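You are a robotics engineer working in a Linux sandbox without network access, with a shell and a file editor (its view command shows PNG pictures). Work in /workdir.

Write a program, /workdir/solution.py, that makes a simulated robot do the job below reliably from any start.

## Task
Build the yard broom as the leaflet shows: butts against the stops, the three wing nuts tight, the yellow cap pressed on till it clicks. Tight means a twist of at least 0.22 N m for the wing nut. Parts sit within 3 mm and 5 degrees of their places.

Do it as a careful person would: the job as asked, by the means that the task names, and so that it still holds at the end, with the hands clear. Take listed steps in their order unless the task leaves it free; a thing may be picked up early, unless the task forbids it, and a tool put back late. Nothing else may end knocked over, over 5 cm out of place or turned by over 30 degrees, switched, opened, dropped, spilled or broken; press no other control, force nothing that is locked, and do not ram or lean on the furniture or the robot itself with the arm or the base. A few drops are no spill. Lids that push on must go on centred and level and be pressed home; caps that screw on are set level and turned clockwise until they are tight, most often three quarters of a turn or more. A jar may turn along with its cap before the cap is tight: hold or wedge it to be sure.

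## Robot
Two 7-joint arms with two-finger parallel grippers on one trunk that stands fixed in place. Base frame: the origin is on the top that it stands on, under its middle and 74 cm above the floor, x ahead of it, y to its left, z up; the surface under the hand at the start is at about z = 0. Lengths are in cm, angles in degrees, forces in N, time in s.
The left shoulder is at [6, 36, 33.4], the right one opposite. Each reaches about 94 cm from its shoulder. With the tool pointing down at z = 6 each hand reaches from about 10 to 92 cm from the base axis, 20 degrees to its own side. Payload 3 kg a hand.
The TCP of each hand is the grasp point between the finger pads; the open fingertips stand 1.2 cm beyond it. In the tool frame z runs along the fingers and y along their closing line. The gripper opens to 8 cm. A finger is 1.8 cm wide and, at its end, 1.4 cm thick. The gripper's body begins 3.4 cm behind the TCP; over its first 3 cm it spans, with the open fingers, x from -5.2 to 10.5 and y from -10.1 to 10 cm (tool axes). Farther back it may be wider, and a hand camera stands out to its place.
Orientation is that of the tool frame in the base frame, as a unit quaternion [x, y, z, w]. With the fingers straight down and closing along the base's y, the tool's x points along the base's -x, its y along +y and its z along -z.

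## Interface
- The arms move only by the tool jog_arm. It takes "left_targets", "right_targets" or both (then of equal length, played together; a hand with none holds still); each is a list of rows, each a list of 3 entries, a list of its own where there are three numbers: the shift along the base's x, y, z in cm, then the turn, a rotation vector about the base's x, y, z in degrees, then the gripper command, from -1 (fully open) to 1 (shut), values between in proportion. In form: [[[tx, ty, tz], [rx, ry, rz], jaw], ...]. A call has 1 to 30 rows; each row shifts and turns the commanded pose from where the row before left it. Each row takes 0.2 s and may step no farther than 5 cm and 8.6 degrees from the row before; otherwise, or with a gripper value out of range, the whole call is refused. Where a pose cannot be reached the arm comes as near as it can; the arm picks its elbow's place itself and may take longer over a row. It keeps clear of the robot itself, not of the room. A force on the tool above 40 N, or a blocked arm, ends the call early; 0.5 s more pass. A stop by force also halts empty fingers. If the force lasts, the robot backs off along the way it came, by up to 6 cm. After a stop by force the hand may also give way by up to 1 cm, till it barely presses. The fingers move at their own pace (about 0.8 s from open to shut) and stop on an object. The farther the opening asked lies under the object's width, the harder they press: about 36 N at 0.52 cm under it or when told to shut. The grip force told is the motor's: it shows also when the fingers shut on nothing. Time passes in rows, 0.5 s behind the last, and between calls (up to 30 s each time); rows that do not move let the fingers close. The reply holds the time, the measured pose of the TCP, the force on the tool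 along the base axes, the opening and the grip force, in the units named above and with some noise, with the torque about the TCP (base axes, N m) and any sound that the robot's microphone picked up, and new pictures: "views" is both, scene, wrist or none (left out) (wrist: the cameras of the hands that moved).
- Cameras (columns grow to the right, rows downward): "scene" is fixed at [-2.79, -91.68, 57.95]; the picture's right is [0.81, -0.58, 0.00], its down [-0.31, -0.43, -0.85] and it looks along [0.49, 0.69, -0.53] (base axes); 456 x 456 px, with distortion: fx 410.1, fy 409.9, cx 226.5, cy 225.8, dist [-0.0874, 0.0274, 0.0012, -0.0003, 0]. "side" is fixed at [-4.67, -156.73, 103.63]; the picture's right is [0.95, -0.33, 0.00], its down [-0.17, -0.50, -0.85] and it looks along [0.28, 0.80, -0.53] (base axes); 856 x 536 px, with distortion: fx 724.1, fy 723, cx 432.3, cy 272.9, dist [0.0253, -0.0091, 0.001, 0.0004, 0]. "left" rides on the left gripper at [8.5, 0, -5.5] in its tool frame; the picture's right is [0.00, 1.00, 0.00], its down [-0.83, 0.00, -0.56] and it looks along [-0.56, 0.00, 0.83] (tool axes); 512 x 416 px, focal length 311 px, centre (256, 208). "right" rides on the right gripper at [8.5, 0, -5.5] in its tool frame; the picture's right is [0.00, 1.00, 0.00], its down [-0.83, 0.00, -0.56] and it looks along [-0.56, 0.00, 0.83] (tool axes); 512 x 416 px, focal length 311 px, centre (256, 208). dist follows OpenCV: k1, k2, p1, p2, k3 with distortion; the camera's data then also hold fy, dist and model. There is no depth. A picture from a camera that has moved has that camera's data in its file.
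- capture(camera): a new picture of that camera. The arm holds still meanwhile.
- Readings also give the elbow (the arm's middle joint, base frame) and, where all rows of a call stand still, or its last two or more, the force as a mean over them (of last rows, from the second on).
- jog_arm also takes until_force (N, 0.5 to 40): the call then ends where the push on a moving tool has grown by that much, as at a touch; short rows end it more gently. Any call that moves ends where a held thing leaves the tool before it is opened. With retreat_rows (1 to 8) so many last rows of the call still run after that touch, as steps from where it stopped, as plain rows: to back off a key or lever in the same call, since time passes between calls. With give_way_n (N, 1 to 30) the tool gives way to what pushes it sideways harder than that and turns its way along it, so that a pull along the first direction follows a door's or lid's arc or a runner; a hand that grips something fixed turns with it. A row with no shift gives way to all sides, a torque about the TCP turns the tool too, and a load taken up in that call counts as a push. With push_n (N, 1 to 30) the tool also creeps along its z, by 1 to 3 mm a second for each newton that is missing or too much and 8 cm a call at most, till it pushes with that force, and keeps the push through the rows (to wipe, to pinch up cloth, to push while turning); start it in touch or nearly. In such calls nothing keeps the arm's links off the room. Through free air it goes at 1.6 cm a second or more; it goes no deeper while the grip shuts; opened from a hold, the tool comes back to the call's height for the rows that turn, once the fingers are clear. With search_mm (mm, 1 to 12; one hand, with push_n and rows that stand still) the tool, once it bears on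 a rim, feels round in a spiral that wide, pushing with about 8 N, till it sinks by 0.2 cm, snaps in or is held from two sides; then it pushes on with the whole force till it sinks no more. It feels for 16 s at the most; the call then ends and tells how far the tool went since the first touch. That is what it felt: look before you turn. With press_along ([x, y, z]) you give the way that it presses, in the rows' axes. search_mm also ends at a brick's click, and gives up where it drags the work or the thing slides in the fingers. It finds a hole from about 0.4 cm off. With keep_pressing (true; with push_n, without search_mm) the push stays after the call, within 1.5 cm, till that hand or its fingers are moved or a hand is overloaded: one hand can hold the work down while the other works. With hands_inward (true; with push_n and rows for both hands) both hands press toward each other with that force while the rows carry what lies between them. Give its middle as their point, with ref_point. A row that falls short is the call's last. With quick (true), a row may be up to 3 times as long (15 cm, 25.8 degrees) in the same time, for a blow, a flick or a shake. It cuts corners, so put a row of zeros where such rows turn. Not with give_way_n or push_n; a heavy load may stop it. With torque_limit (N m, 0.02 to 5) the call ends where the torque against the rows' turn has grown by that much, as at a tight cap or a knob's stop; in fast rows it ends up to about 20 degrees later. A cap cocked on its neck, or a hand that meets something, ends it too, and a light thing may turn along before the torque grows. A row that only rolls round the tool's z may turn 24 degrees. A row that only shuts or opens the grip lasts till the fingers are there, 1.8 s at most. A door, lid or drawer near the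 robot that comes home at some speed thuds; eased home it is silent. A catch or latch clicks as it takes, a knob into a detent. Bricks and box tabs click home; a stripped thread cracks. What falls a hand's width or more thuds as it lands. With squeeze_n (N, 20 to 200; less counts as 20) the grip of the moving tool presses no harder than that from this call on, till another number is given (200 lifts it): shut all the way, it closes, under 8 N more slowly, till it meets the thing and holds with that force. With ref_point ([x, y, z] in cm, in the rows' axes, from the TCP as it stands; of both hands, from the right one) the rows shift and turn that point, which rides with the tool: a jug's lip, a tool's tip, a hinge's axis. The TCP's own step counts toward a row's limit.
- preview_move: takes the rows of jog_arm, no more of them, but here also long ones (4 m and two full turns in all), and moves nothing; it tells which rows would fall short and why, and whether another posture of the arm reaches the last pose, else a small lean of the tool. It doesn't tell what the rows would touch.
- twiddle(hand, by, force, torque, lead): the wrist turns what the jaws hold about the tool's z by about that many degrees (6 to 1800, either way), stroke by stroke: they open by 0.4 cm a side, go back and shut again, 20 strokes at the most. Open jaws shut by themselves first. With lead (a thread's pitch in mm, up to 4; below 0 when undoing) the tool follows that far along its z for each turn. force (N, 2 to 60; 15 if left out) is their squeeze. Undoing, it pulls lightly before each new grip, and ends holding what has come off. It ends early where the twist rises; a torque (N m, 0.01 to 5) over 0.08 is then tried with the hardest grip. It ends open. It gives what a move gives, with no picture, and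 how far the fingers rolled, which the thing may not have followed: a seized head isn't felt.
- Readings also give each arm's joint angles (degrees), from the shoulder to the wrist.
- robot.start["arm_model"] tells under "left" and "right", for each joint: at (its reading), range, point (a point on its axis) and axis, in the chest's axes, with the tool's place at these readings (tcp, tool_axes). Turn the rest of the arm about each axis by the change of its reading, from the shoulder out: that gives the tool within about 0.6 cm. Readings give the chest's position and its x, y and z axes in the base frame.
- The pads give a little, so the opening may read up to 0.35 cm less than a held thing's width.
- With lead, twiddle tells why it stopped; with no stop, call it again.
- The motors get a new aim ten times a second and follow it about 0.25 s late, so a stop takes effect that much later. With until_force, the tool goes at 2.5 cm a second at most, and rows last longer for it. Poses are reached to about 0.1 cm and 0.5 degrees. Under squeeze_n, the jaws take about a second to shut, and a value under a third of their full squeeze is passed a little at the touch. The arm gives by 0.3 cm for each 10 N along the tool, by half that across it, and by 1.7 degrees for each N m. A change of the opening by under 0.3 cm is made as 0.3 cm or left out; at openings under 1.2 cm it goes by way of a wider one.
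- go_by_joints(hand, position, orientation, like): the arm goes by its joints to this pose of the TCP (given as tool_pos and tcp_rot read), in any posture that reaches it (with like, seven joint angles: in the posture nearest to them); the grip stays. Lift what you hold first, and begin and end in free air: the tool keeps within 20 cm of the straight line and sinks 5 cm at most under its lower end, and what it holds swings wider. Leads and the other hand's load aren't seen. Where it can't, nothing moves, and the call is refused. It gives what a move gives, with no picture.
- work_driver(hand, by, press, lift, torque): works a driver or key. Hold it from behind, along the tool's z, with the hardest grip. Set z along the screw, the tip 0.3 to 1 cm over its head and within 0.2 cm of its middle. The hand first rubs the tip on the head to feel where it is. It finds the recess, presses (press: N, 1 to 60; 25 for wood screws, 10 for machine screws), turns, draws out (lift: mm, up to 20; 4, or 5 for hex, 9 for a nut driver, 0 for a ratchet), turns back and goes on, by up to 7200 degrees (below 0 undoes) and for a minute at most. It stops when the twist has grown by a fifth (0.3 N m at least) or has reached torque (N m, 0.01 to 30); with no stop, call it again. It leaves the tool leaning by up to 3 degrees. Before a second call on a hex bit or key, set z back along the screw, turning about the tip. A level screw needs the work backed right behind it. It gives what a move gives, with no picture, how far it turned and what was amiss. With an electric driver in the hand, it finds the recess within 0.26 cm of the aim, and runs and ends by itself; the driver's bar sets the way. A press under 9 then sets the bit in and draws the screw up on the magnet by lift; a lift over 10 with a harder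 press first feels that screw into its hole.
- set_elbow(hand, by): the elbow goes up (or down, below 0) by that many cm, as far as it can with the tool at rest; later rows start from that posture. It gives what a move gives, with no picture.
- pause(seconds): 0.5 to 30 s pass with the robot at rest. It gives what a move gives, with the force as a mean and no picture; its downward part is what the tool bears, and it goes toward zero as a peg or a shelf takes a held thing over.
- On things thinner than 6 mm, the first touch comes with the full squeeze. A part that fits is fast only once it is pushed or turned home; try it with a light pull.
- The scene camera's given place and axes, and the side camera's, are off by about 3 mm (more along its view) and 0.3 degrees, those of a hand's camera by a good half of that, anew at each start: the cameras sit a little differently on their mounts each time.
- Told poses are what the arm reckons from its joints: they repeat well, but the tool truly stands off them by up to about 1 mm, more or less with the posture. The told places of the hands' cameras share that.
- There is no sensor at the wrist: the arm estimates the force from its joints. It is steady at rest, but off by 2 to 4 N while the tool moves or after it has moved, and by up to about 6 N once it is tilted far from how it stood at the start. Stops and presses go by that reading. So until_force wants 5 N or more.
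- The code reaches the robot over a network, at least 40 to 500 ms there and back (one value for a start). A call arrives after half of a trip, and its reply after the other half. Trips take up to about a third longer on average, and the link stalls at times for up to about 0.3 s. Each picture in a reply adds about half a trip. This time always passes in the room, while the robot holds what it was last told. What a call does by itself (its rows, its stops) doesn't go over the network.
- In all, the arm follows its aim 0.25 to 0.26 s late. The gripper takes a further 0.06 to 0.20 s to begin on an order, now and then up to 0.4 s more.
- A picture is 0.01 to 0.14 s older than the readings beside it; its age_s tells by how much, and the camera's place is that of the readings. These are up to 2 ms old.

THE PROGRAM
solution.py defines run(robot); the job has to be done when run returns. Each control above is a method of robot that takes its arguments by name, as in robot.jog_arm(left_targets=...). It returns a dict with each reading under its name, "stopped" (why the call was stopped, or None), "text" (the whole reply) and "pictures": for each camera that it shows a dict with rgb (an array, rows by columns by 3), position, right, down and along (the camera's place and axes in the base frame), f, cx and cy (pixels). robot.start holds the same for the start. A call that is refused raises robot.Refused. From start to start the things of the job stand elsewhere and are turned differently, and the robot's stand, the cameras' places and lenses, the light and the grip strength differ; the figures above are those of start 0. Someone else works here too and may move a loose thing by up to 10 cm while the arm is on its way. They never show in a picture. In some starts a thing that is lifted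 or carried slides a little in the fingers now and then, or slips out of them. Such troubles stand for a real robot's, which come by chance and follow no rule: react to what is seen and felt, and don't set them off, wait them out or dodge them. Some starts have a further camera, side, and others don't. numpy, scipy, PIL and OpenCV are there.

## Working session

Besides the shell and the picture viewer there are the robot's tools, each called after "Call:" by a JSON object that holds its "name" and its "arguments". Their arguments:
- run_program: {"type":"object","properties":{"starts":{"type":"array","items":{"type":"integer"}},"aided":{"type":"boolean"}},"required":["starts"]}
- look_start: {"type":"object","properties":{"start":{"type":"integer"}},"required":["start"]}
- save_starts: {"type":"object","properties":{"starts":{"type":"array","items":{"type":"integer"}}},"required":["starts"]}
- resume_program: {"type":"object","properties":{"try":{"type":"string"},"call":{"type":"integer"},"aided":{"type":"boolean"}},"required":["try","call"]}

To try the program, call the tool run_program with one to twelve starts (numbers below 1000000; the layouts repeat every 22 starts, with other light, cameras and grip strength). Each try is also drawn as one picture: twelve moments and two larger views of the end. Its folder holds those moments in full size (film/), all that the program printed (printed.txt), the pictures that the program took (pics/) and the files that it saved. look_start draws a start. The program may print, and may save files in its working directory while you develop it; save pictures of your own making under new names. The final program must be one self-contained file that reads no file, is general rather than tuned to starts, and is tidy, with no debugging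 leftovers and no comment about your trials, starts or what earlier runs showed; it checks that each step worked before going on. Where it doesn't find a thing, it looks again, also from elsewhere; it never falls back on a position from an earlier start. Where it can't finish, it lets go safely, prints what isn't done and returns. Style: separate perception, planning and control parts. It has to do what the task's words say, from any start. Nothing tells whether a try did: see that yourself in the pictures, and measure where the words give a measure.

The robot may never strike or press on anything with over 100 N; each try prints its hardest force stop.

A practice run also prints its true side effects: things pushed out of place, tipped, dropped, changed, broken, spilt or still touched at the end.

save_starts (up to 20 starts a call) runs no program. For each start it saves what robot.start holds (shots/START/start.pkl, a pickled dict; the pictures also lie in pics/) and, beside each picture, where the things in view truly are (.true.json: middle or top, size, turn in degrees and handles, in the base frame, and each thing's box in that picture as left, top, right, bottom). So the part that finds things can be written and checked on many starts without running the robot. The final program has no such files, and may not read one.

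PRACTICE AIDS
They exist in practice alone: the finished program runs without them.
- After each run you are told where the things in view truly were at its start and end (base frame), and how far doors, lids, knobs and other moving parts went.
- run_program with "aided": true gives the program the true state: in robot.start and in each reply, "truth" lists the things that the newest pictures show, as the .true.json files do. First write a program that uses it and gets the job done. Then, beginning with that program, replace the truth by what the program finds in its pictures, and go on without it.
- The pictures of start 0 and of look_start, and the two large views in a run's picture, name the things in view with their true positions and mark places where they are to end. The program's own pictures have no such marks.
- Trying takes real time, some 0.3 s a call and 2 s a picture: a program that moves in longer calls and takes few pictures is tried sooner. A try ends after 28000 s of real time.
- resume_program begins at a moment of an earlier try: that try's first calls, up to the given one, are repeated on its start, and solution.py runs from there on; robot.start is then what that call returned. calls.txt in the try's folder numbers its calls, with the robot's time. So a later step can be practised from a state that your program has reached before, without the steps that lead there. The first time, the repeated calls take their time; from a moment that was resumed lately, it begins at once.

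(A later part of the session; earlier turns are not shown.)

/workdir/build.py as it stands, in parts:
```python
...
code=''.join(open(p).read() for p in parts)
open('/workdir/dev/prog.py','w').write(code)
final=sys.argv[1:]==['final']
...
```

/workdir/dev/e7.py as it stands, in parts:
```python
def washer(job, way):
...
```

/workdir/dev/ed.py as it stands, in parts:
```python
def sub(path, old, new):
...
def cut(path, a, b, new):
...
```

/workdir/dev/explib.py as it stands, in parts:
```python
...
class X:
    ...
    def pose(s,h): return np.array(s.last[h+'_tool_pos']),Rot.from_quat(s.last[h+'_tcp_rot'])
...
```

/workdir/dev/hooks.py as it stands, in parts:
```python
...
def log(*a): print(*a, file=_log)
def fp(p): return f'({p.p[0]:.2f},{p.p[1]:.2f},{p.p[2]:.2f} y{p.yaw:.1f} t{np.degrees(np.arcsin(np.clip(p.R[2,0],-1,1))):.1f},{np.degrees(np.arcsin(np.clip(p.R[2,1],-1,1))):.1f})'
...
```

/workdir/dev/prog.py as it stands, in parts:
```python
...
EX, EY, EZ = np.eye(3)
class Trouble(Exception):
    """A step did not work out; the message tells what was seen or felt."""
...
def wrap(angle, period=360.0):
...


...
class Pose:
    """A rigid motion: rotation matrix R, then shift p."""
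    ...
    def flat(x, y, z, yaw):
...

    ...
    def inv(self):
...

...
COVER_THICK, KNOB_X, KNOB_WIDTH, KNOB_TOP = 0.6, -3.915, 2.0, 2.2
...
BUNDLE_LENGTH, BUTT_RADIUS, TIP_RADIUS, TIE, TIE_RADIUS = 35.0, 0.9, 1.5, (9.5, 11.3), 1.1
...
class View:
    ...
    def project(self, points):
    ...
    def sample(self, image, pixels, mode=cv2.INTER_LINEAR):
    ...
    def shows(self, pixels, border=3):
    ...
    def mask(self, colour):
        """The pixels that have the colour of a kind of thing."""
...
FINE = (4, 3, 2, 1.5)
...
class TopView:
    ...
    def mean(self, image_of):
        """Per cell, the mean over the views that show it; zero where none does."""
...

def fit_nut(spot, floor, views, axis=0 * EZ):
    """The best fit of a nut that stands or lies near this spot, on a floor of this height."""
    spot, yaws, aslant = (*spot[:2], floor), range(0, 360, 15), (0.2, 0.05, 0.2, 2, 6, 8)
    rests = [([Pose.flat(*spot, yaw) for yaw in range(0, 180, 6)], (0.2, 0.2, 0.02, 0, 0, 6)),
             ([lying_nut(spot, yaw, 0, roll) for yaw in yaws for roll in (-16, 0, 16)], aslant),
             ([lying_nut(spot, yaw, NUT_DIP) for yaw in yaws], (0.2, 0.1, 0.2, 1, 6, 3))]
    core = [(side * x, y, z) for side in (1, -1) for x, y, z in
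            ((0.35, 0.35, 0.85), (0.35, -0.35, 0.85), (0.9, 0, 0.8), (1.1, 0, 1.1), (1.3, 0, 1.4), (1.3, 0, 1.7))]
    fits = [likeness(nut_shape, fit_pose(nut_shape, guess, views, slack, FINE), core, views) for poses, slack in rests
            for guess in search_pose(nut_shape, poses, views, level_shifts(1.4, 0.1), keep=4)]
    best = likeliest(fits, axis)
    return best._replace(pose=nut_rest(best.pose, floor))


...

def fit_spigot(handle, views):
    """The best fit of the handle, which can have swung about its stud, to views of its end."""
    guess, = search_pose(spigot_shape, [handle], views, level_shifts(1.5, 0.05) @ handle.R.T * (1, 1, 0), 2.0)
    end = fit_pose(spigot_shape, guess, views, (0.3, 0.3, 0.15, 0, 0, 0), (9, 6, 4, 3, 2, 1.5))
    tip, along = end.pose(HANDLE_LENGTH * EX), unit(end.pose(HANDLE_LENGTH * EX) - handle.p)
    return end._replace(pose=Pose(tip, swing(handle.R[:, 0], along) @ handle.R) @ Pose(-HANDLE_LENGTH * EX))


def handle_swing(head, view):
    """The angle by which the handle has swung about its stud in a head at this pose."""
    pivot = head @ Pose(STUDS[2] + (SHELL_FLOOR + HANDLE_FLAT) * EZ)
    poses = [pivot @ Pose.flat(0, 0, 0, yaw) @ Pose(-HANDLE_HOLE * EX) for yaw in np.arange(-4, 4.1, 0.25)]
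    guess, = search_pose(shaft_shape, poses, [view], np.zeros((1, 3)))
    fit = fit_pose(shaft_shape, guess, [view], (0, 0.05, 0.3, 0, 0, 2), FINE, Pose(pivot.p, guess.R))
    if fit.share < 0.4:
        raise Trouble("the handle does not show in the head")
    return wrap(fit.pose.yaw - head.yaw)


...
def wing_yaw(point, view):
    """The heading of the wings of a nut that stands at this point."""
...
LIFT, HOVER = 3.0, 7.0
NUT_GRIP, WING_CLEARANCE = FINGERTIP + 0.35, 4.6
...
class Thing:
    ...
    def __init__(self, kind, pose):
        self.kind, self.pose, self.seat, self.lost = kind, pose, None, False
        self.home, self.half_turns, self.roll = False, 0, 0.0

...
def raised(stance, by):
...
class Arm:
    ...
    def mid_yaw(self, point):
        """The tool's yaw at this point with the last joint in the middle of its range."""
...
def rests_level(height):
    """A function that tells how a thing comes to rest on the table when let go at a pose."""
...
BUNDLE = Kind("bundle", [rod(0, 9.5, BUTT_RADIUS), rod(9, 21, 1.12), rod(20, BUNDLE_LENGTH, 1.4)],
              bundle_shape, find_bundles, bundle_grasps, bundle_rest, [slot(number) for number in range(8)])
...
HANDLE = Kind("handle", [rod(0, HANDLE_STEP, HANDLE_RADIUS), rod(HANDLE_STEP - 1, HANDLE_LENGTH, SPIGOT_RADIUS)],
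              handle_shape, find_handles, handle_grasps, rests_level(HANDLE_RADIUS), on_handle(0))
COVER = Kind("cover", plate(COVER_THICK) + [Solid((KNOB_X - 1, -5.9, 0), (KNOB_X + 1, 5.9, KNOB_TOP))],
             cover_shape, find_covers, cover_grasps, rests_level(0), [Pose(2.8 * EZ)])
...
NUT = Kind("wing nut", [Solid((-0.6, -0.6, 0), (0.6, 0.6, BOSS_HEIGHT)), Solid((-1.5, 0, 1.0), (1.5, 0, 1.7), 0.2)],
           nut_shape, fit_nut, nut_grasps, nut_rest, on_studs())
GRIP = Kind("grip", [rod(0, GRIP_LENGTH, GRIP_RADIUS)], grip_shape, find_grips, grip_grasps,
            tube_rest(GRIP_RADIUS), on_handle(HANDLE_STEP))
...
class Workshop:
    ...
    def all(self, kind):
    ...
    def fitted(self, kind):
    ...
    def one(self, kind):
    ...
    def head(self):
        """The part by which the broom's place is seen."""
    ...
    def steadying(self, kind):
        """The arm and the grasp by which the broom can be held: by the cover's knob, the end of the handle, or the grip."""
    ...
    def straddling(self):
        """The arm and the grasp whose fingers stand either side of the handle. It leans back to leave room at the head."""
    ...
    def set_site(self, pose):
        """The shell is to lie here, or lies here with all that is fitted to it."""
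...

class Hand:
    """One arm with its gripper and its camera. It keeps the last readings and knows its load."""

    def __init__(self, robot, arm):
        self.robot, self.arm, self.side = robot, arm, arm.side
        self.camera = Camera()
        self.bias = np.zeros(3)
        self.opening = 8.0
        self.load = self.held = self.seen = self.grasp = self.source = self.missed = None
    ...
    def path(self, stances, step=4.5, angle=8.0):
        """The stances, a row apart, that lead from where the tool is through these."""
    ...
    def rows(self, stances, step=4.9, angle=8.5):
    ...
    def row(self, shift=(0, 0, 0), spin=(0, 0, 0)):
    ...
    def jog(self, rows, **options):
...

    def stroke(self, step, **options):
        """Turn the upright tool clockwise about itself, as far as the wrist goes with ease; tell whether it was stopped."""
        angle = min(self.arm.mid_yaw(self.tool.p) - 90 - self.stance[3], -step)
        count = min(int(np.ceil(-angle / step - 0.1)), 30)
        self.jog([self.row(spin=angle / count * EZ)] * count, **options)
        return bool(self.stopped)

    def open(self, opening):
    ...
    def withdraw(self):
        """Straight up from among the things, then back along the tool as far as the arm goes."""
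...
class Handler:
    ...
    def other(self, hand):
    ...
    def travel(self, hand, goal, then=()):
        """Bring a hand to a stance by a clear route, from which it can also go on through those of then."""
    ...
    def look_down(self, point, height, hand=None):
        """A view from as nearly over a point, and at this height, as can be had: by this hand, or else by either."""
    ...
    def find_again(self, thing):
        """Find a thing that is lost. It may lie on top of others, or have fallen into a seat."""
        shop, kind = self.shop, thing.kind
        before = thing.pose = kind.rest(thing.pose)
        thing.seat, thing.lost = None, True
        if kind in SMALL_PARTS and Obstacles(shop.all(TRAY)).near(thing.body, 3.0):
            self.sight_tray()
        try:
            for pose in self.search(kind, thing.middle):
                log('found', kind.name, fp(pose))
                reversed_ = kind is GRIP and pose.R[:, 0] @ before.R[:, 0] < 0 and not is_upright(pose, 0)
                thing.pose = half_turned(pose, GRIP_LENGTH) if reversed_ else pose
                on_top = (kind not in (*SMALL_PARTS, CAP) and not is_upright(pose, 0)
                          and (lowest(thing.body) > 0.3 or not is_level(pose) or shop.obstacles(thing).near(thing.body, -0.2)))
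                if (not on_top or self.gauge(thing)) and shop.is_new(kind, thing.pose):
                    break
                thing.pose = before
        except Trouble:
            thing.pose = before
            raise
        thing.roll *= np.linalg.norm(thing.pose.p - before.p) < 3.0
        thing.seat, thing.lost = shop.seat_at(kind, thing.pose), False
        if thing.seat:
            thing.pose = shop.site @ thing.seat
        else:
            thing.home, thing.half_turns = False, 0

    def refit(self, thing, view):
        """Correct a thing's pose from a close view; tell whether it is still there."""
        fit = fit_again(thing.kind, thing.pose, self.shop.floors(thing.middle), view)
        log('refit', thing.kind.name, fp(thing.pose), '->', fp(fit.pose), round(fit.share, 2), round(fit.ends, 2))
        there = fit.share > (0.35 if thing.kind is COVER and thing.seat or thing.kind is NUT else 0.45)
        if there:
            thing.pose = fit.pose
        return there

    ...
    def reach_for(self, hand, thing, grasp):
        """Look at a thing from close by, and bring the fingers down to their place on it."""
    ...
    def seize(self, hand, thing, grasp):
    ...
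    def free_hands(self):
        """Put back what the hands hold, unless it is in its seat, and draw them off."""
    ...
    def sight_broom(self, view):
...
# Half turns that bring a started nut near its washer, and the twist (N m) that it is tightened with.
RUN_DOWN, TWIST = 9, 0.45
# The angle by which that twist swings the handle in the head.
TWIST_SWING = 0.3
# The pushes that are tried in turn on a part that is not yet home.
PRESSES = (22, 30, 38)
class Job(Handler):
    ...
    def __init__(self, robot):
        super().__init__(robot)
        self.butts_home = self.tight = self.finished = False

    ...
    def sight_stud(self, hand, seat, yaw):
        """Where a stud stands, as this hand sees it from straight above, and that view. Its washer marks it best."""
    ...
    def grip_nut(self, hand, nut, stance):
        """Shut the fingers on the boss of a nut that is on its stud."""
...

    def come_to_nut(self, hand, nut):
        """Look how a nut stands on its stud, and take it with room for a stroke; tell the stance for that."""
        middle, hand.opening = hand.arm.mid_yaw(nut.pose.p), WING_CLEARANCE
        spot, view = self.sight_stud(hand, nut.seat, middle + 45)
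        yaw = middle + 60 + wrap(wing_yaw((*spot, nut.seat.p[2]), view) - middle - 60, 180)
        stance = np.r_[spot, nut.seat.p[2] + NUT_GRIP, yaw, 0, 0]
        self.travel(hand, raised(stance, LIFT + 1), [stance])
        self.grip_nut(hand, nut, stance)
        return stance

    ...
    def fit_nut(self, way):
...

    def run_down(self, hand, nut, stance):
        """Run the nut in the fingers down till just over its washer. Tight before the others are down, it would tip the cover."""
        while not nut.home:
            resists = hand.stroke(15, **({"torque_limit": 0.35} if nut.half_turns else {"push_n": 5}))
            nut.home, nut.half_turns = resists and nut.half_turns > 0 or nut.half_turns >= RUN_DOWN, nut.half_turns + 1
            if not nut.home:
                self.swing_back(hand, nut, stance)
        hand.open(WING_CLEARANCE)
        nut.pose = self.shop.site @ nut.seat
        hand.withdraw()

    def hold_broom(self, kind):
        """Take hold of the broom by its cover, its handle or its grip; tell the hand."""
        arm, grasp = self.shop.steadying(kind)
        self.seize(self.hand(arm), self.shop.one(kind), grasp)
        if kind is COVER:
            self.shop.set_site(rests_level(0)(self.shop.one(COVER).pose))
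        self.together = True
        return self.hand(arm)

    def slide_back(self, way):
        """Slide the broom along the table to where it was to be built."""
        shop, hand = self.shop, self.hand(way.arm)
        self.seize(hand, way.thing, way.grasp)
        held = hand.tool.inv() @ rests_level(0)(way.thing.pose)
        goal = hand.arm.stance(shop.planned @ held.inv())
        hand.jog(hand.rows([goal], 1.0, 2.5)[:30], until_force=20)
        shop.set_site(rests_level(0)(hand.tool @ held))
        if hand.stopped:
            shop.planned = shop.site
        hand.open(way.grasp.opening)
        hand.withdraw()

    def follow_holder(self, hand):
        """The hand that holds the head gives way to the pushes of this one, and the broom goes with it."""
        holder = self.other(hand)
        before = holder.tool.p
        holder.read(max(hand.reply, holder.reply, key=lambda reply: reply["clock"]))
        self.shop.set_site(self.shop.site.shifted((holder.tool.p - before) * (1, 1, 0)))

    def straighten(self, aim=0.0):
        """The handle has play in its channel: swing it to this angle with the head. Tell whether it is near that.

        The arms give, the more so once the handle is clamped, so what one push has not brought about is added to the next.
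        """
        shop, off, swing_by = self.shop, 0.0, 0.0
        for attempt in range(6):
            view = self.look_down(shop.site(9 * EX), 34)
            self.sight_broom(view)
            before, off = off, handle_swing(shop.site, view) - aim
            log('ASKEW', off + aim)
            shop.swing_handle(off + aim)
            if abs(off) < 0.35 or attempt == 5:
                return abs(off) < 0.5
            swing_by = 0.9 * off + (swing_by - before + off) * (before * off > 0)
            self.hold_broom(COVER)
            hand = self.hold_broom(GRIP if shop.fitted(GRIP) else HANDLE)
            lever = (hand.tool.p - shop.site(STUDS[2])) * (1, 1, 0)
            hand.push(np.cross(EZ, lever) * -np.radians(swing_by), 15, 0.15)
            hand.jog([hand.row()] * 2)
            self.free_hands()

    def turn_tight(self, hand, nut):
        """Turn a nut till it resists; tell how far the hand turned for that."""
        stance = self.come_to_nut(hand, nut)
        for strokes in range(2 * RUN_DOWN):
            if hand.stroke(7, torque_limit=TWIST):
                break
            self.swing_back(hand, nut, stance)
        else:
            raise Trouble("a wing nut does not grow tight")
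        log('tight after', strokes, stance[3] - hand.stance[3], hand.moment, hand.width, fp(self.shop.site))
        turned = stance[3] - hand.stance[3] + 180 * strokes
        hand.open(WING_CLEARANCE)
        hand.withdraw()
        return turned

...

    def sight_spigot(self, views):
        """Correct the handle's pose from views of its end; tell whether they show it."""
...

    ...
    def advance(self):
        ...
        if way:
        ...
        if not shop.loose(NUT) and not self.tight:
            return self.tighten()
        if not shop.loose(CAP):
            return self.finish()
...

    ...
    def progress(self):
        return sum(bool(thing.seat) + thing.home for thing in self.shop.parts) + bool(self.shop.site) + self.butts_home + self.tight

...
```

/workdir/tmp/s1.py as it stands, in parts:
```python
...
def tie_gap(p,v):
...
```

```bash
cd /workdir; cat dev/ed.py; cat > tmp/ed1.py <<'E'
import sys; sys.path.insert(0,'/workdir/dev')
from ed import *
sub('p30','''def fit_spigot(handle, views):''','''def tie_gap(pose, view):
    """How far a bundle lies from this pose against the stop, by its tie; None if that does not show."""
    xs = np.arange(TIE[0] - 2.0, TIE[1] + 3.0, 0.02)
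    pixels = view.project(pose([[(x, y, 1.05) for y in (-0.3, 0, 0.3)] for x in xs]))
    green = view.sample(np.float32(view.mask("green")), pixels).mean(1)
    return green @ xs / green.sum() - np.mean(TIE) if view.shows(pixels).all() and green.mean() > 0.15 else None


def fit_spigot(handle, views):''')
sub('p30','''(0, 0.05, 0.3, 0, 0, 2), FINE, Pose(pivot.p, guess.R))''','''(0, 0.02, 0.3, 0, 0, 2), (6, 5, 5), Pose(pivot.p, guess.R))''')
sub('p40','''        self.home, self.half_turns, self.roll = False, 0, 0.0''','''        self.home, self.half_turns, self.tight, self.roll = False, 0, False, 0.0''')
sub('p50','''    def stroke(self, step, **options):
        """Turn the upright tool clockwise about itself, as far as the wrist goes with ease; tell whether it was stopped."""
        angle = min(self.arm.mid_yaw(self.tool.p) - 90 - self.stance[3], -step)
        count = min(int(np.ceil(-angle / step - 0.1)), 30)
        self.jog([self.row(spin=angle / count * EZ)] * count, **options)''','''    def stroke(self, step, sense=CLOCKWISE, **options):
        """Turn the upright tool about itself, as far as the wrist goes with ease; tell whether it was stopped."""
        angle = max(90 + sense * (self.arm.mid_yaw(self.tool.p) - self.stance[3]), step)
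        count = min(int(np.ceil(angle / step - 0.1)), 30)
        self.jog([self.row(spin=sense * angle / count * EZ)] * count, **options)''')
sub('p50','''class Hand:''','''CLOCKWISE = -1


class Hand:''')
sub('p60','''thing.kind is COVER and thing.seat or thing.kind is NUT else 0.45)''','''thing.kind is COVER and thing.seat or thing.kind in (NUT, GRIP) else 0.45)''')
sub('p60','''            thing.home, thing.half_turns = False, 0''','''            thing.home, thing.half_turns, thing.tight = False, 0, False''')
sub('p70','''        self.butts_home = self.tight = self.finished = False''','''        self.butts_home = self.clamped = self.tight = self.finished = False
        self.clampings = 0''')
cut('p70','    def come_to_nut(','    def fit_nut(','''    def come_to_nut(self, hand, nut, sense=CLOCKWISE):
        """Look how a nut stands on its stud, and take it with room for a stroke; tell the stance for that."""
        middle, hand.opening = hand.arm.mid_yaw(nut.pose.p), WING_CLEARANCE
        spot, view = self.sight_stud(hand, nut.seat, middle + 45)
        start = middle - 60 * sense
        yaw = start + wrap(wing_yaw((*spot, nut.seat.p[2]), view) - start, 180)
        stance = np.r_[spot, nut.seat.p[2] + NUT_GRIP, yaw, 0, 0]
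        self.travel(hand, raised(stance, LIFT + 1), [stance])
        self.grip_nut(hand, nut, stance)
        return stance

    def take_anew(self, hand, nut, stance, angle=180.0):
        """Let the nut go, turn the hand by this angle, and take the nut again."""
        hand.opening, hand.load = WING_CLEARANCE, None
        hand.jog([hand.row()] + [hand.row(spin=angle / 8 * EZ)] * 8)
        self.grip_nut(hand, nut, np.r_[stance[:3], hand.stance[3], 0, 0])

''')
cut('p70','    def run_down(','    def follow_holder(','''    def run_down(self, hand, nut, stance):
        """Run the nut in the fingers down till just over its washer. Tight before the others are down, it would tip the cover.

        The twist that is felt wavers, so a nut counts as down early only if it resists twice in a row.
        """
        stops = 0
        while not nut.home:
            stopped = hand.stroke(15, **({"torque_limit": 0.35} if nut.half_turns else {"push_n": 5})) and nut.half_turns > 0
            stops, nut.half_turns = (stops + 1, nut.half_turns) if stopped else (0, nut.half_turns + 1)
            nut.home = stops == 2 or nut.half_turns == RUN_DOWN
            if not nut.home:
                self.take_anew(hand, nut, stance, 0.0 if stopped else 180.0)
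        hand.open(WING_CLEARANCE)
        nut.pose = self.shop.site @ nut.seat
        hand.withdraw()

    def hold_broom(self, kind):
        """Take hold of the broom by its cover, its handle or its grip; tell the hand."""
        arm, grasp = self.shop.steadying(kind)
        self.seize(self.hand(arm), self.shop.one(kind), grasp)
        if kind is COVER:
            self.shop.set_site(rests_level(0)(self.shop.one(COVER).pose))
        self.together = True
        return self.hand(arm)

    def slide(self, hand, sites, step):
        """Slide the broom, which this hand has by the cover, through these poses of its shell; tell whether it got there."""
        held = hand.tool.inv() @ rests_level(0)(self.shop.one(COVER).pose)
        hand.jog(hand.rows([hand.arm.stance(site @ held.inv()) for site in sites], step, 2.5 * step)[:30], until_force=20)
        arrived = not hand.stopped
        self.shop.set_site(rests_level(0)(hand.tool @ held))
        self.free_hands()
        return arrived

    def slide_back(self, way):
        """Slide the broom along the table to where it was to be built."""
        shop, hand = self.shop, self.hand(way.arm)
        self.seize(hand, way.thing, way.grasp)
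        if not self.slide(hand, [shop.planned], 1.0):
            shop.planned = shop.site

''')
sub('p70','''            swing_by = 0.9 * off + (swing_by - before + off) * (before * off > 0)
''','''            overshot = before * off < 0
            swing_by = off * min(swing_by / (before - off), 0.9) if overshot else 0.9 * off + max(
                (swing_by - before + off) * np.sign(before), 0) * np.sign(off)
''')
cut('p70','    def turn_tight(','    def sight_spigot(','''    def widest_gap(self):
        """How far the bundle that is farthest from its stop lies from it, now that the cover hides the butts."""
        gaps = dict.fromkeys(self.shop.fitted(BUNDLE))
        for x, height in ((-12, 34), (-9, 28), (-16, 28)):
            view = self.look_down(self.shop.site(x * EX), height)
            self.sight_broom(view)
            gaps.update({bundle: tie_gap(bundle.pose, view) for bundle, gap in gaps.items() if gap is None})
            log('TIES', [None if o is None else round(float(o), 2) for o in gaps.values()], view.n)
            if None not in gaps.values():
                break
        return max((gap for gap in gaps.values() if gap is not None), default=0.0)

    def butt_up(self):
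        """Running the nuts down has rocked the head. Turn it against their twist, and push it up to the butts again."""
        for angle in (2.0, 0.0):
            hand = self.hold_broom(COVER)
            turned = self.shop.site @ Pose.flat(KNOB_X, 0, 0, angle) @ Pose(-KNOB_X * EX)
            self.slide(hand, [turned, turned @ Pose(-1.0 * EX)], 0.2)
            if self.widest_gap() < 0.03:
                return

    def straddle(self):
        """Stand the fingers of one hand either side of the handle, lest the broom turn with a nut; tell the other hand."""
        self.straighten(-TWIST_SWING)
        arm, grasp = self.shop.straddling()
        self.reach_for(self.hand(arm), self.shop.one(HANDLE), grasp)
        self.together = True
        return self.other(self.hand(arm))

    def turn_tight(self, hand, nut):
        """Turn a nut till it resists; tell how far the hand turned for that."""
        stance = self.come_to_nut(hand, nut)
        nut.tight = True
        for strokes in range(2 * RUN_DOWN):
            if hand.stroke(7, torque_limit=TWIST):
                break
            self.take_anew(hand, nut, stance)
        else:
            raise Trouble("a wing nut does not grow tight")
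        log('tight after', strokes, stance[3] - hand.stance[3], hand.moment, hand.width, fp(self.shop.site))
        turned = stance[3] - hand.stance[3] + 180 * strokes
        hand.open(WING_CLEARANCE)
        hand.withdraw()
        return turned

    def slacken(self, hand, nut):
        """Undo a nut till it is clear of its washer."""
        stance = self.come_to_nut(hand, nut, -CLOCKWISE)
        hand.stroke(7, -CLOCKWISE)
        for _ in range(2):
            self.take_anew(hand, nut, stance, -180.0)
            hand.stroke(15, -CLOCKWISE)
        nut.tight = False
        hand.open(WING_CLEARANCE)
        hand.withdraw()

    def nuts_in_turn(self):
        """First the nut whose twist swings the stops toward the butts, then the other on the bar, then that on the handle."""
        return sorted(self.shop.fitted(NUT), key=lambda nut: (nut.seat.p[0] > 0, -nut.seat.p[1]))

    def clamp_bundles(self):
        """Tighten the two nuts on the bar. If a butt has left its stop meanwhile, slacken them for another try."""
        nuts = self.nuts_in_turn()[:2]
        if not any(nut.tight for nut in nuts):
            self.butt_up()
        hand = self.straddle()
        for nut in nuts:
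            self.turn_tight(hand, nut)
        self.free_hands()
        gap, self.clampings = self.widest_gap(), self.clampings + 1
        self.clamped = gap < MOST_GAP or self.clampings == 3
        if not self.clamped:
            hand = self.straddle()
            for nut in nuts:
                self.slacken(hand, nut)
            self.free_hands()
        elif gap >= MOST_GAP:
            print(f"A butt stays {10 * gap:.0f} mm off its stop.")

    def tighten(self):
        """Tighten the nut on the handle, then go round all three till none gives.

        The fingers slip round a tight nut by some 35 degrees, till they meet its wings.
        """
        hand, nuts = self.straddle(), self.nuts_in_turn()
        self.turn_tight(hand, nuts[2])
        for _ in range(4):
            if max([self.turn_tight(hand, nut) for nut in nuts]) < 70:
                self.tight = True
                return self.free_hands()
        raise Trouble("the wing nuts do not stay tight")

''')
sub('p70','''            return self.tighten()
''','''            return self.tighten() if self.clamped else self.clamp_bundles()
''')
sub('p70','''RUN_DOWN, TWIST = 9, 0.45
''','''RUN_DOWN, TWIST = 10, 0.45
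''')
sub('p70','''# The pushes that''','''# The widest gap that may be left between a butt and its stop.
MOST_GAP = 0.22
# The pushes that''')
sub('p70','''        return sum(bool(thing.seat) + thing.home for thing in self.shop.parts) + bool(self.shop.site) + self.butts_home + self.tight''','''        steps = (bool(self.shop.site), self.butts_home, self.clamped, self.tight)
        return sum(steps) + sum(bool(thing.seat) + thing.home for thing in self.shop.parts)''')
E
cp -r src src_050; python3 tmp/ed1.py; python3 build.py; grep -n "swing_back" src/*.py dev/*.py | grep -v prog.py; grep -n "def straighten" -A26 src/p70*.py
```

```text
def sub(path, old, new):
    path='/workdir/src/'+[f for f in __import__('os').listdir('/workdir/src') if f.startswith(path)][0]
    s=open(path).read()
    assert s.count(old)==1, (path, s.count(old), old[:60])
    open(path,'w').write(s.replace(old,new))
def cut(path, a, b, new):
    path='/workdir/src/'+[f for f in __import__('os').listdir('/workdir/src') if f.startswith(path)][0]
    s=open(path).read()
    assert s.count(a)==1, (path, s.count(a), a)
    i=s.index(a); j=s.index(b,i+1) if b else len(s)
    open(path,'w').write(s[:i]+new+s[j:])
281:    def straighten(self, aim=0.0):
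282-        """The handle has play in its channel: swing it to this angle with the head. Tell whether it is near that.
283-
284-        The arms give, the more so once the handle is clamped, so what one push has not brought about is added to the next.
285-        """
286-        shop, off, swing_by = self.shop, 0.0, 0.0
287-        for attempt in range(6):
288-            view = self.look_down(shop.site(9 * EX), 34)
289-            self.sight_broom(view)
290-            before, off = off, handle_swing(shop.site, view) - aim
291-            log('ASKEW', off + aim)
292-            shop.swing_handle(off + aim)
293-            if abs(off) < 0.35 or attempt == 5:
294-                return abs(off) < 0.5
295-            overshot = before * off < 0
296-            swing_by = off * min(swing_by / (before - off), 0.9) if overshot else 0.9 * off + max(
297-                (swing_by - before + off) * np.sign(before), 0) * np.sign(off)
298-            self.hold_broom(COVER)
299-            hand = self.hold_broom(GRIP if shop.fitted(GRIP) else HANDLE)
300-            lever = (hand.tool.p - shop.site(STUDS[2])) * (1, 1, 0)
301-            hand.push(np.cross(EZ, lever) * -np.radians(swing_by), 15, 0.15)
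302-            hand.jog([hand.row()] * 2)
303-            self.free_hands()
304-
305-    def widest_gap(self):
306-        """How far the bundle that is farthest from its stop lies from it, now that the cover hides the butts."""
307-        gaps = dict.fromkeys(self.shop.fitted(BUNDLE))
```

```bash
cd /workdir; cat > tmp/ed2.py <<'E'
import sys; sys.path.insert(0,'/workdir/dev')
from ed import *
cut('p70','            overshot = before','            self.hold_broom(COVER)\n            hand = self.hold_broom(GRIP','''            if before * off < 0:
                swing_by *= off / (before - off)
            else:
                swing_by = 0.8 * off + (swing_by - before + off) * bool(attempt)
''')
sub('p70','''        The arms give, the more so once the handle is clamped, so what one push has not brought about is added to the next.
''','''        The arms give, the more so once the handle is clamped, so each push is sized by what the last has brought about.
''')
sub('p70','nut.half_turns == RUN_DOWN','nut.half_turns >= RUN_DOWN')
sub('p70','MOST_GAP = 0.22','MOST_GAP = 0.18')
E
python3 tmp/ed2.py; python3 build.py; grep -v " ok " fuzz/a.txt | cut -d'|' -f1; wc -l fuzz/a.txt; grep -c "HOLD\|NOVIEW" fuzz/a.txt; cat tmp/p4.py
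```

```text
112 L18 FAIL the bundle cannot be moved 31s 9 
126 L10 FAIL the grip cannot be moved 51s 32 
140 L2 FAIL the clamp bar cannot be moved 14s 17 
146 L8 FAIL the clamp bar cannot be moved 13s 19 
157 L19 FAIL the cap cannot be moved 20s 34 
161 L1 FAIL the washer cannot be moved 9s 21 
179 L19 FAIL the cap cannot be moved 10s 31 
190 L8 FAIL the clamp bar cannot be moved 9s 17 
212 L8 FAIL the clamp bar cannot be moved 10s 17 
117 fuzz/a.txt
0
import sys; sys.path.insert(0,'/workdir/tmp')
from p2 import *
L=[]
prog.log=lambda *a:L.append(a)
for s in sys.argv[1:]:
    w=shop(int(s),sorted(glob.glob(f'/workdir/runs/0[45]?_start{s}/shop.pkl'))[-1]); t=time.time(); print('start',s,'layout',int(s)%22,end=' ')
    try:
        w.choose_site(); tried=[a[3] if isinstance(a[3],float) else str(a[3])[4:16] for a in L if a[0]=='site']; L.clear(); w.room_for_two()
        print('  ->',prog.fp(w.site),'site',w.site_costs(w.site.R[None],w.site.p[None]).round(1),'two %.1f'%L[0][1],[x if isinstance(x,str) else round(float(x),1) for x in tried],round(time.time()-t),flush=True)
    except Trouble as e: print('  FAIL',e,[(a[1],str(a[3])) for a in L if a[0]=='site'],round(time.time()-t),flush=True)
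    L.clear()
```

```bash
cd /workdir; timeout 400 python3 tmp/p4.py 99
```

```text
start 99 layout 11 Traceback (most recent call last):
  File "/workdir/tmp/p4.py", line 9, in <module>
    print('  ->',prog.fp(w.site),'site',w.site_costs(w.site.R[None],w.site.p[None]).round(1),'two %.1f'%L[0][1],[x if isinstance(x,str) else round(float(x),1) for x in tried],round(time.time()-t),flush=True)
                                                                                                        ~^^^
IndexError: list index out of range
```

```bash
cd /workdir; cat dev/fuzz.py; grep -v " ok " fuzz/a.txt | cut -c1-420; sed -i "s/,'two %.1f'%L\[0\]\[1\]//" tmp/p4.py; (nohup python3 tmp/p4.py 99 > tmp/p4.txt 2>&1 &)
```

```text
"""Offline play-throughs with drops and moved things. fuzz.py FIRST_SEED COUNT"""
import sys; sys.path[:0]=['/workdir/fuzz/lib'] if 'frozen' in sys.argv else []
if 'frozen' in sys.argv: import prog
sys.path.insert(0,'/workdir/tmp')
from p2 import *
prog.log=lambda *a:None
SITES={98:(43,-17,-34),88:(34,8,54),89:(40,26,94),90:(41,8,94),91:(37,16,90),92:(41,16,94),93:(33,10,74),94:(36,-2,-62),95:(33,-4,-62),96:(41,16,98),97:(39,16,86),99:(32,6,66),100:(37,10,50),101:(42,16,90),80:(39,16,90),103:(39,2,-54),104:(40,26,90),83:(42,18,102),84:(40,18,94),85:(40,16,94),86:(40,26,94),87:(42,16,98)}
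def fallen(w,t,spot,rng,spread,yaws):
    for k in range(200):
        p=np.r_[spot[:2]+rng.uniform(0.5,spread+k/20)*level(rng.uniform(0,360))[:2],0]; yaw=t.pose.yaw+rng.uniform(-yaws,yaws)
        kind=t.kind
        if kind is NUT: pose=Pose.flat(0,0,0,rng.uniform(0,360)) if rng.random()<.3 else lying_nut((0,0,0),rng.uniform(0,360))
        elif kind in (CAP,GRIP) and is_upright(t.pose,0) and yaws<50: pose=standing(np.zeros(3))
        else: pose=kind.rest(Pose.flat(0,0,0,yaw))
        pose=pose.shifted(p-pose(middle_of(kind))*(1,1,0))
        if kind in SMALL_PARTS:
            fl=w.floor(p)
            if fl>2: continue
            pose=pose.shifted(fl*EZ)
        body=moved(pose,balls(kind.solids))
        if not w.obstacles(t).near(body+(0,0,.15,0),0.0) and w.on_work_place(p[None]) and p[0]>8: return pose
    return t.pose
def play(seed,verbose=False):
    rng=np.random.default_rng(seed); s=sorted(SITES)[seed%22]
    w=shop(s,sorted(glob.glob(f'/workdir/runs/04?_start{s}/shop.pkl'))[-1]); x,y,yaw=SITES[s]
    w.site=w.planned=Pose.flat(x,y,0,yaw); at={a:a.parking for a in w.arms}; story=[]; moved_at=rng.integers(0,25); idle=0
    def go(arm,goal,opening,thing=None,held=None):
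        other=[a for a in w.arms if a is not arm][0]; at[other]=other.parking
        load=moved(held,balls(thing.kind.solids)) if thing else None
        ok=next(w.routes(arm,at[arm],goal,opening,load,w.obstacles(thing),w.barriers[arm]),None) is not None
        if ok: at[arm]=goal
        return ok
    for step in range(150):
        if step==moved_at:
            t=rng.choice([t for t in w.parts if not t.seat and t.kind is not WASHER]); t.pose=fallen(w,t,t.middle,rng,10,40); story.append('MOVED-%s>%.0f,%.0f'%(t.kind.name[:4],*t.middle[:2]))
        try: way=w.next_move()
        except Trouble as e: return s,w,story,'FAIL '+str(e)
        if way is None: return s,w,story,'ok'
        t,arm,g=way.thing,way.arm,way.grasp; idle+=1
        if idle>30: return s,w,story,'FAIL idle'
        name=t.kind.name[:4]+arm.side[0].upper()+('~' if not g.opening else '')+('!' if w.caution<0 else '')
        a,b=arm.stance(t.pose@g.tool),arm.stance(way.target@g.tool)
        if not go(arm,backed(a,HOVER,g.peek),g.opening): w.refused.append((arm,a)); story.append(name+':noway'); continue
        at[arm]=backed(raised(a,LIFT),HOVER-LIFT)
        if g.opening:
            if rng.random()<0.07:
                spot=t.middle+rng.choice([0,0,rng.random()])*(way.target(middle_of(t.kind))-t.middle)
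                t.pose=fallen(w,t,spot,rng,4,180 if t.kind in (NUT,CAP,WASHER) else 55); story.append('DROP-%s>%.0f,%.0f'%(name,*t.middle[:2]))
                if not any(w.viewpoints(r,np.r_[t.middle[0]+sh,t.middle[1],z],r.parking) for z in (17,22,28) for sh in (0,-5,5,-9) for r in w.arms): story.append('NOVIEW')
                continue
            goal=backed(raised(b,LIFT),HOVER-LIFT) if not way.seat else raised(b,6)
            if not go(arm,goal,0.0,t,g.tool.inv()): w.refused.append((arm,b)); story.append(name+':nocarry'); continue
        t.seat=way.seat; t.pose=way.target if way.seat else t.kind.rest(way.target).shifted(np.r_[rng.normal(0,.15,2),0])
        story.append(name+('' if way.seat else '>%.0f,%.0f'%tuple(t.middle[:2])))
        if way.seat:
            idle=0; w.refused.clear()
            if t.kind is SHELL: w.set_site(w.site@Pose.flat(*rng.normal(0,.15,2),0,rng.normal(0,.5)))
            if t.kind is BUNDLE and not w.loose(BUNDLE): w.set_site(w.site@Pose.flat(-.8,0,0,rng.normal(0,.5)))
            if t.kind is NUT and not w.loose(NUT):
                w.set_site(w.site@Pose.flat(*rng.normal(0,.3,2),0,rng.normal(-.5,1)))
                try: w.straddling(); w.steadying(COVER); w.steadying(GRIP)
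                except Trouble as e: story.append('HOLD:'+str(e))
    return s,w,story,'FAIL long'
if __name__=='__main__':
    for seed in range(int(sys.argv[1]),int(sys.argv[1])+int(sys.argv[2])):
        t0=time.time()
        try: s,w,story,res=play(seed)
        except Exception as e:
            import traceback; print(seed,'CRASH',traceback.format_exc()[-400:].replace('\n',' | '),flush=True); continue
        print(seed,'L%d'%(s%22),res,'%ds'%(time.time()-t0),len(story),'|',' '.join(story),flush=True)
        if res!='ok': pickle.dump((s,(w.site.p,w.site.R),[(t.kind.name,t.pose.p,t.pose.R,t.seat and (t.seat.p,t.seat.R)) for t in w.parts]),open(f'/workdir/fuzz/stuck{seed}.pkl','wb'))
112 L18 FAIL the bundle cannot be moved 31s 9 | gripL>28,68 handL>34,66 bundL>58,62 DROP-bundL>32,2 MOVED-bund>55,2 bundL>64,4 bundL>58,2 bundL>26,76 capL>56,26
126 L10 FAIL the grip cannot be moved 51s 32 | gripL>32,24 handL>54,10 bundL>38,34 bundR>60,-26 bundL>70,38 bundL>36,40 bundL>32,48 MOVED-shel>20,15 capR>44,-32 shelR bundL bundL bundR bundR bundL bundL bundL>60,-28 bundR bundL clamL handL coveL washL washL DROP-washR>41,23 washL wingL wingL>58,4 wingR>60,28 wingL wingR>44,38 wingL
140 L2 FAIL the clamp bar cannot be moved 14s 17 | gripL>20,4 handR>68,-22 capR>60,10 wingL>24,14 shelR bundL bundL DROP-bundL>36,-19 bundL bundL bundL bundL bundL bundL>22,-18 DROP-bundL>22,-22 MOVED-clam>63,27 bundL
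146 L8 FAIL the clamp bar cannot be moved 13s 19 | gripL>48,52 handL>34,66 capL>60,14 wingL>28,24 wingR>22,14 shelL bundL bundL DROP-bundL>46,-9 bundL bundL DROP-bundL>52,-7 bundL bundL bundL DROP-bundR>18,-5 bundL DROP-clamL>62,42 coveL~!>67,63
157 L19 FAIL the cap cannot be moved 20s 34 | MOVED-bund>65,-12 gripL>20,6 handR>60,-10 capL>58,14 wingL>66,52 shelR bundL bundL bundL bundL bundL bundL bundL>22,-12 bundL bundR>24,-6 bundL clamL handL coveL DROP-washL>45,26 washL washL washL wingL>56,56 wingL wingL>70,56 DROP-wingL>70,60 wingL>56,58 wingL wingL>56,56 wingL gripL DROP-capL>46,29 capL~!>44,30
161 L1 FAIL the washer cannot be moved 9s 21 | gripL>24,70 handL>30,68 capL>58,28 shelL bundL bundL bundL DROP-bundL>44,2 bundL bundL bundL bundL bundR>22,-0 bundL clamL handL coveL DROP-washL>40,35 washL DROP-washL>49,42 washL
179 L19 FAIL the cap cannot be moved 10s 31 | gripL>20,6 handL>34,64 capL>58,14 wingL>66,52 shelR bundL bundL DROP-bundL>36,-8 bundL bundL bundL bundL bundL bundL>22,-12 bundL clamL handL coveL washL washL washL wingL>56,56 wingL wingL>70,56 MOVED-cap>60,10 wingL wingL>56,56 wingL gripL capL>58,4 DROP-capL>44,36
190 L8 FAIL the clamp bar cannot be moved 9s 17 | gripL>48,52 handL>34,66 capL>60,14 wingL>28,26 wingR>22,14 shelL bundL MOVED-clam>62,31 bundL bundL bundL bundL bundL bundL bundR>24,-10 bundL clamL~!>63,30
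212 L8 FAIL the clamp bar cannot be moved 10s 17 | MOVED-clam>63,28 gripL>48,52 handL>34,66 capL>60,12 wingL>28,24 wingR>22,14 shelL bundL bundL bundL bundL bundL bundL bundL bundR>24,-10 bundL capL~!>59,11
```

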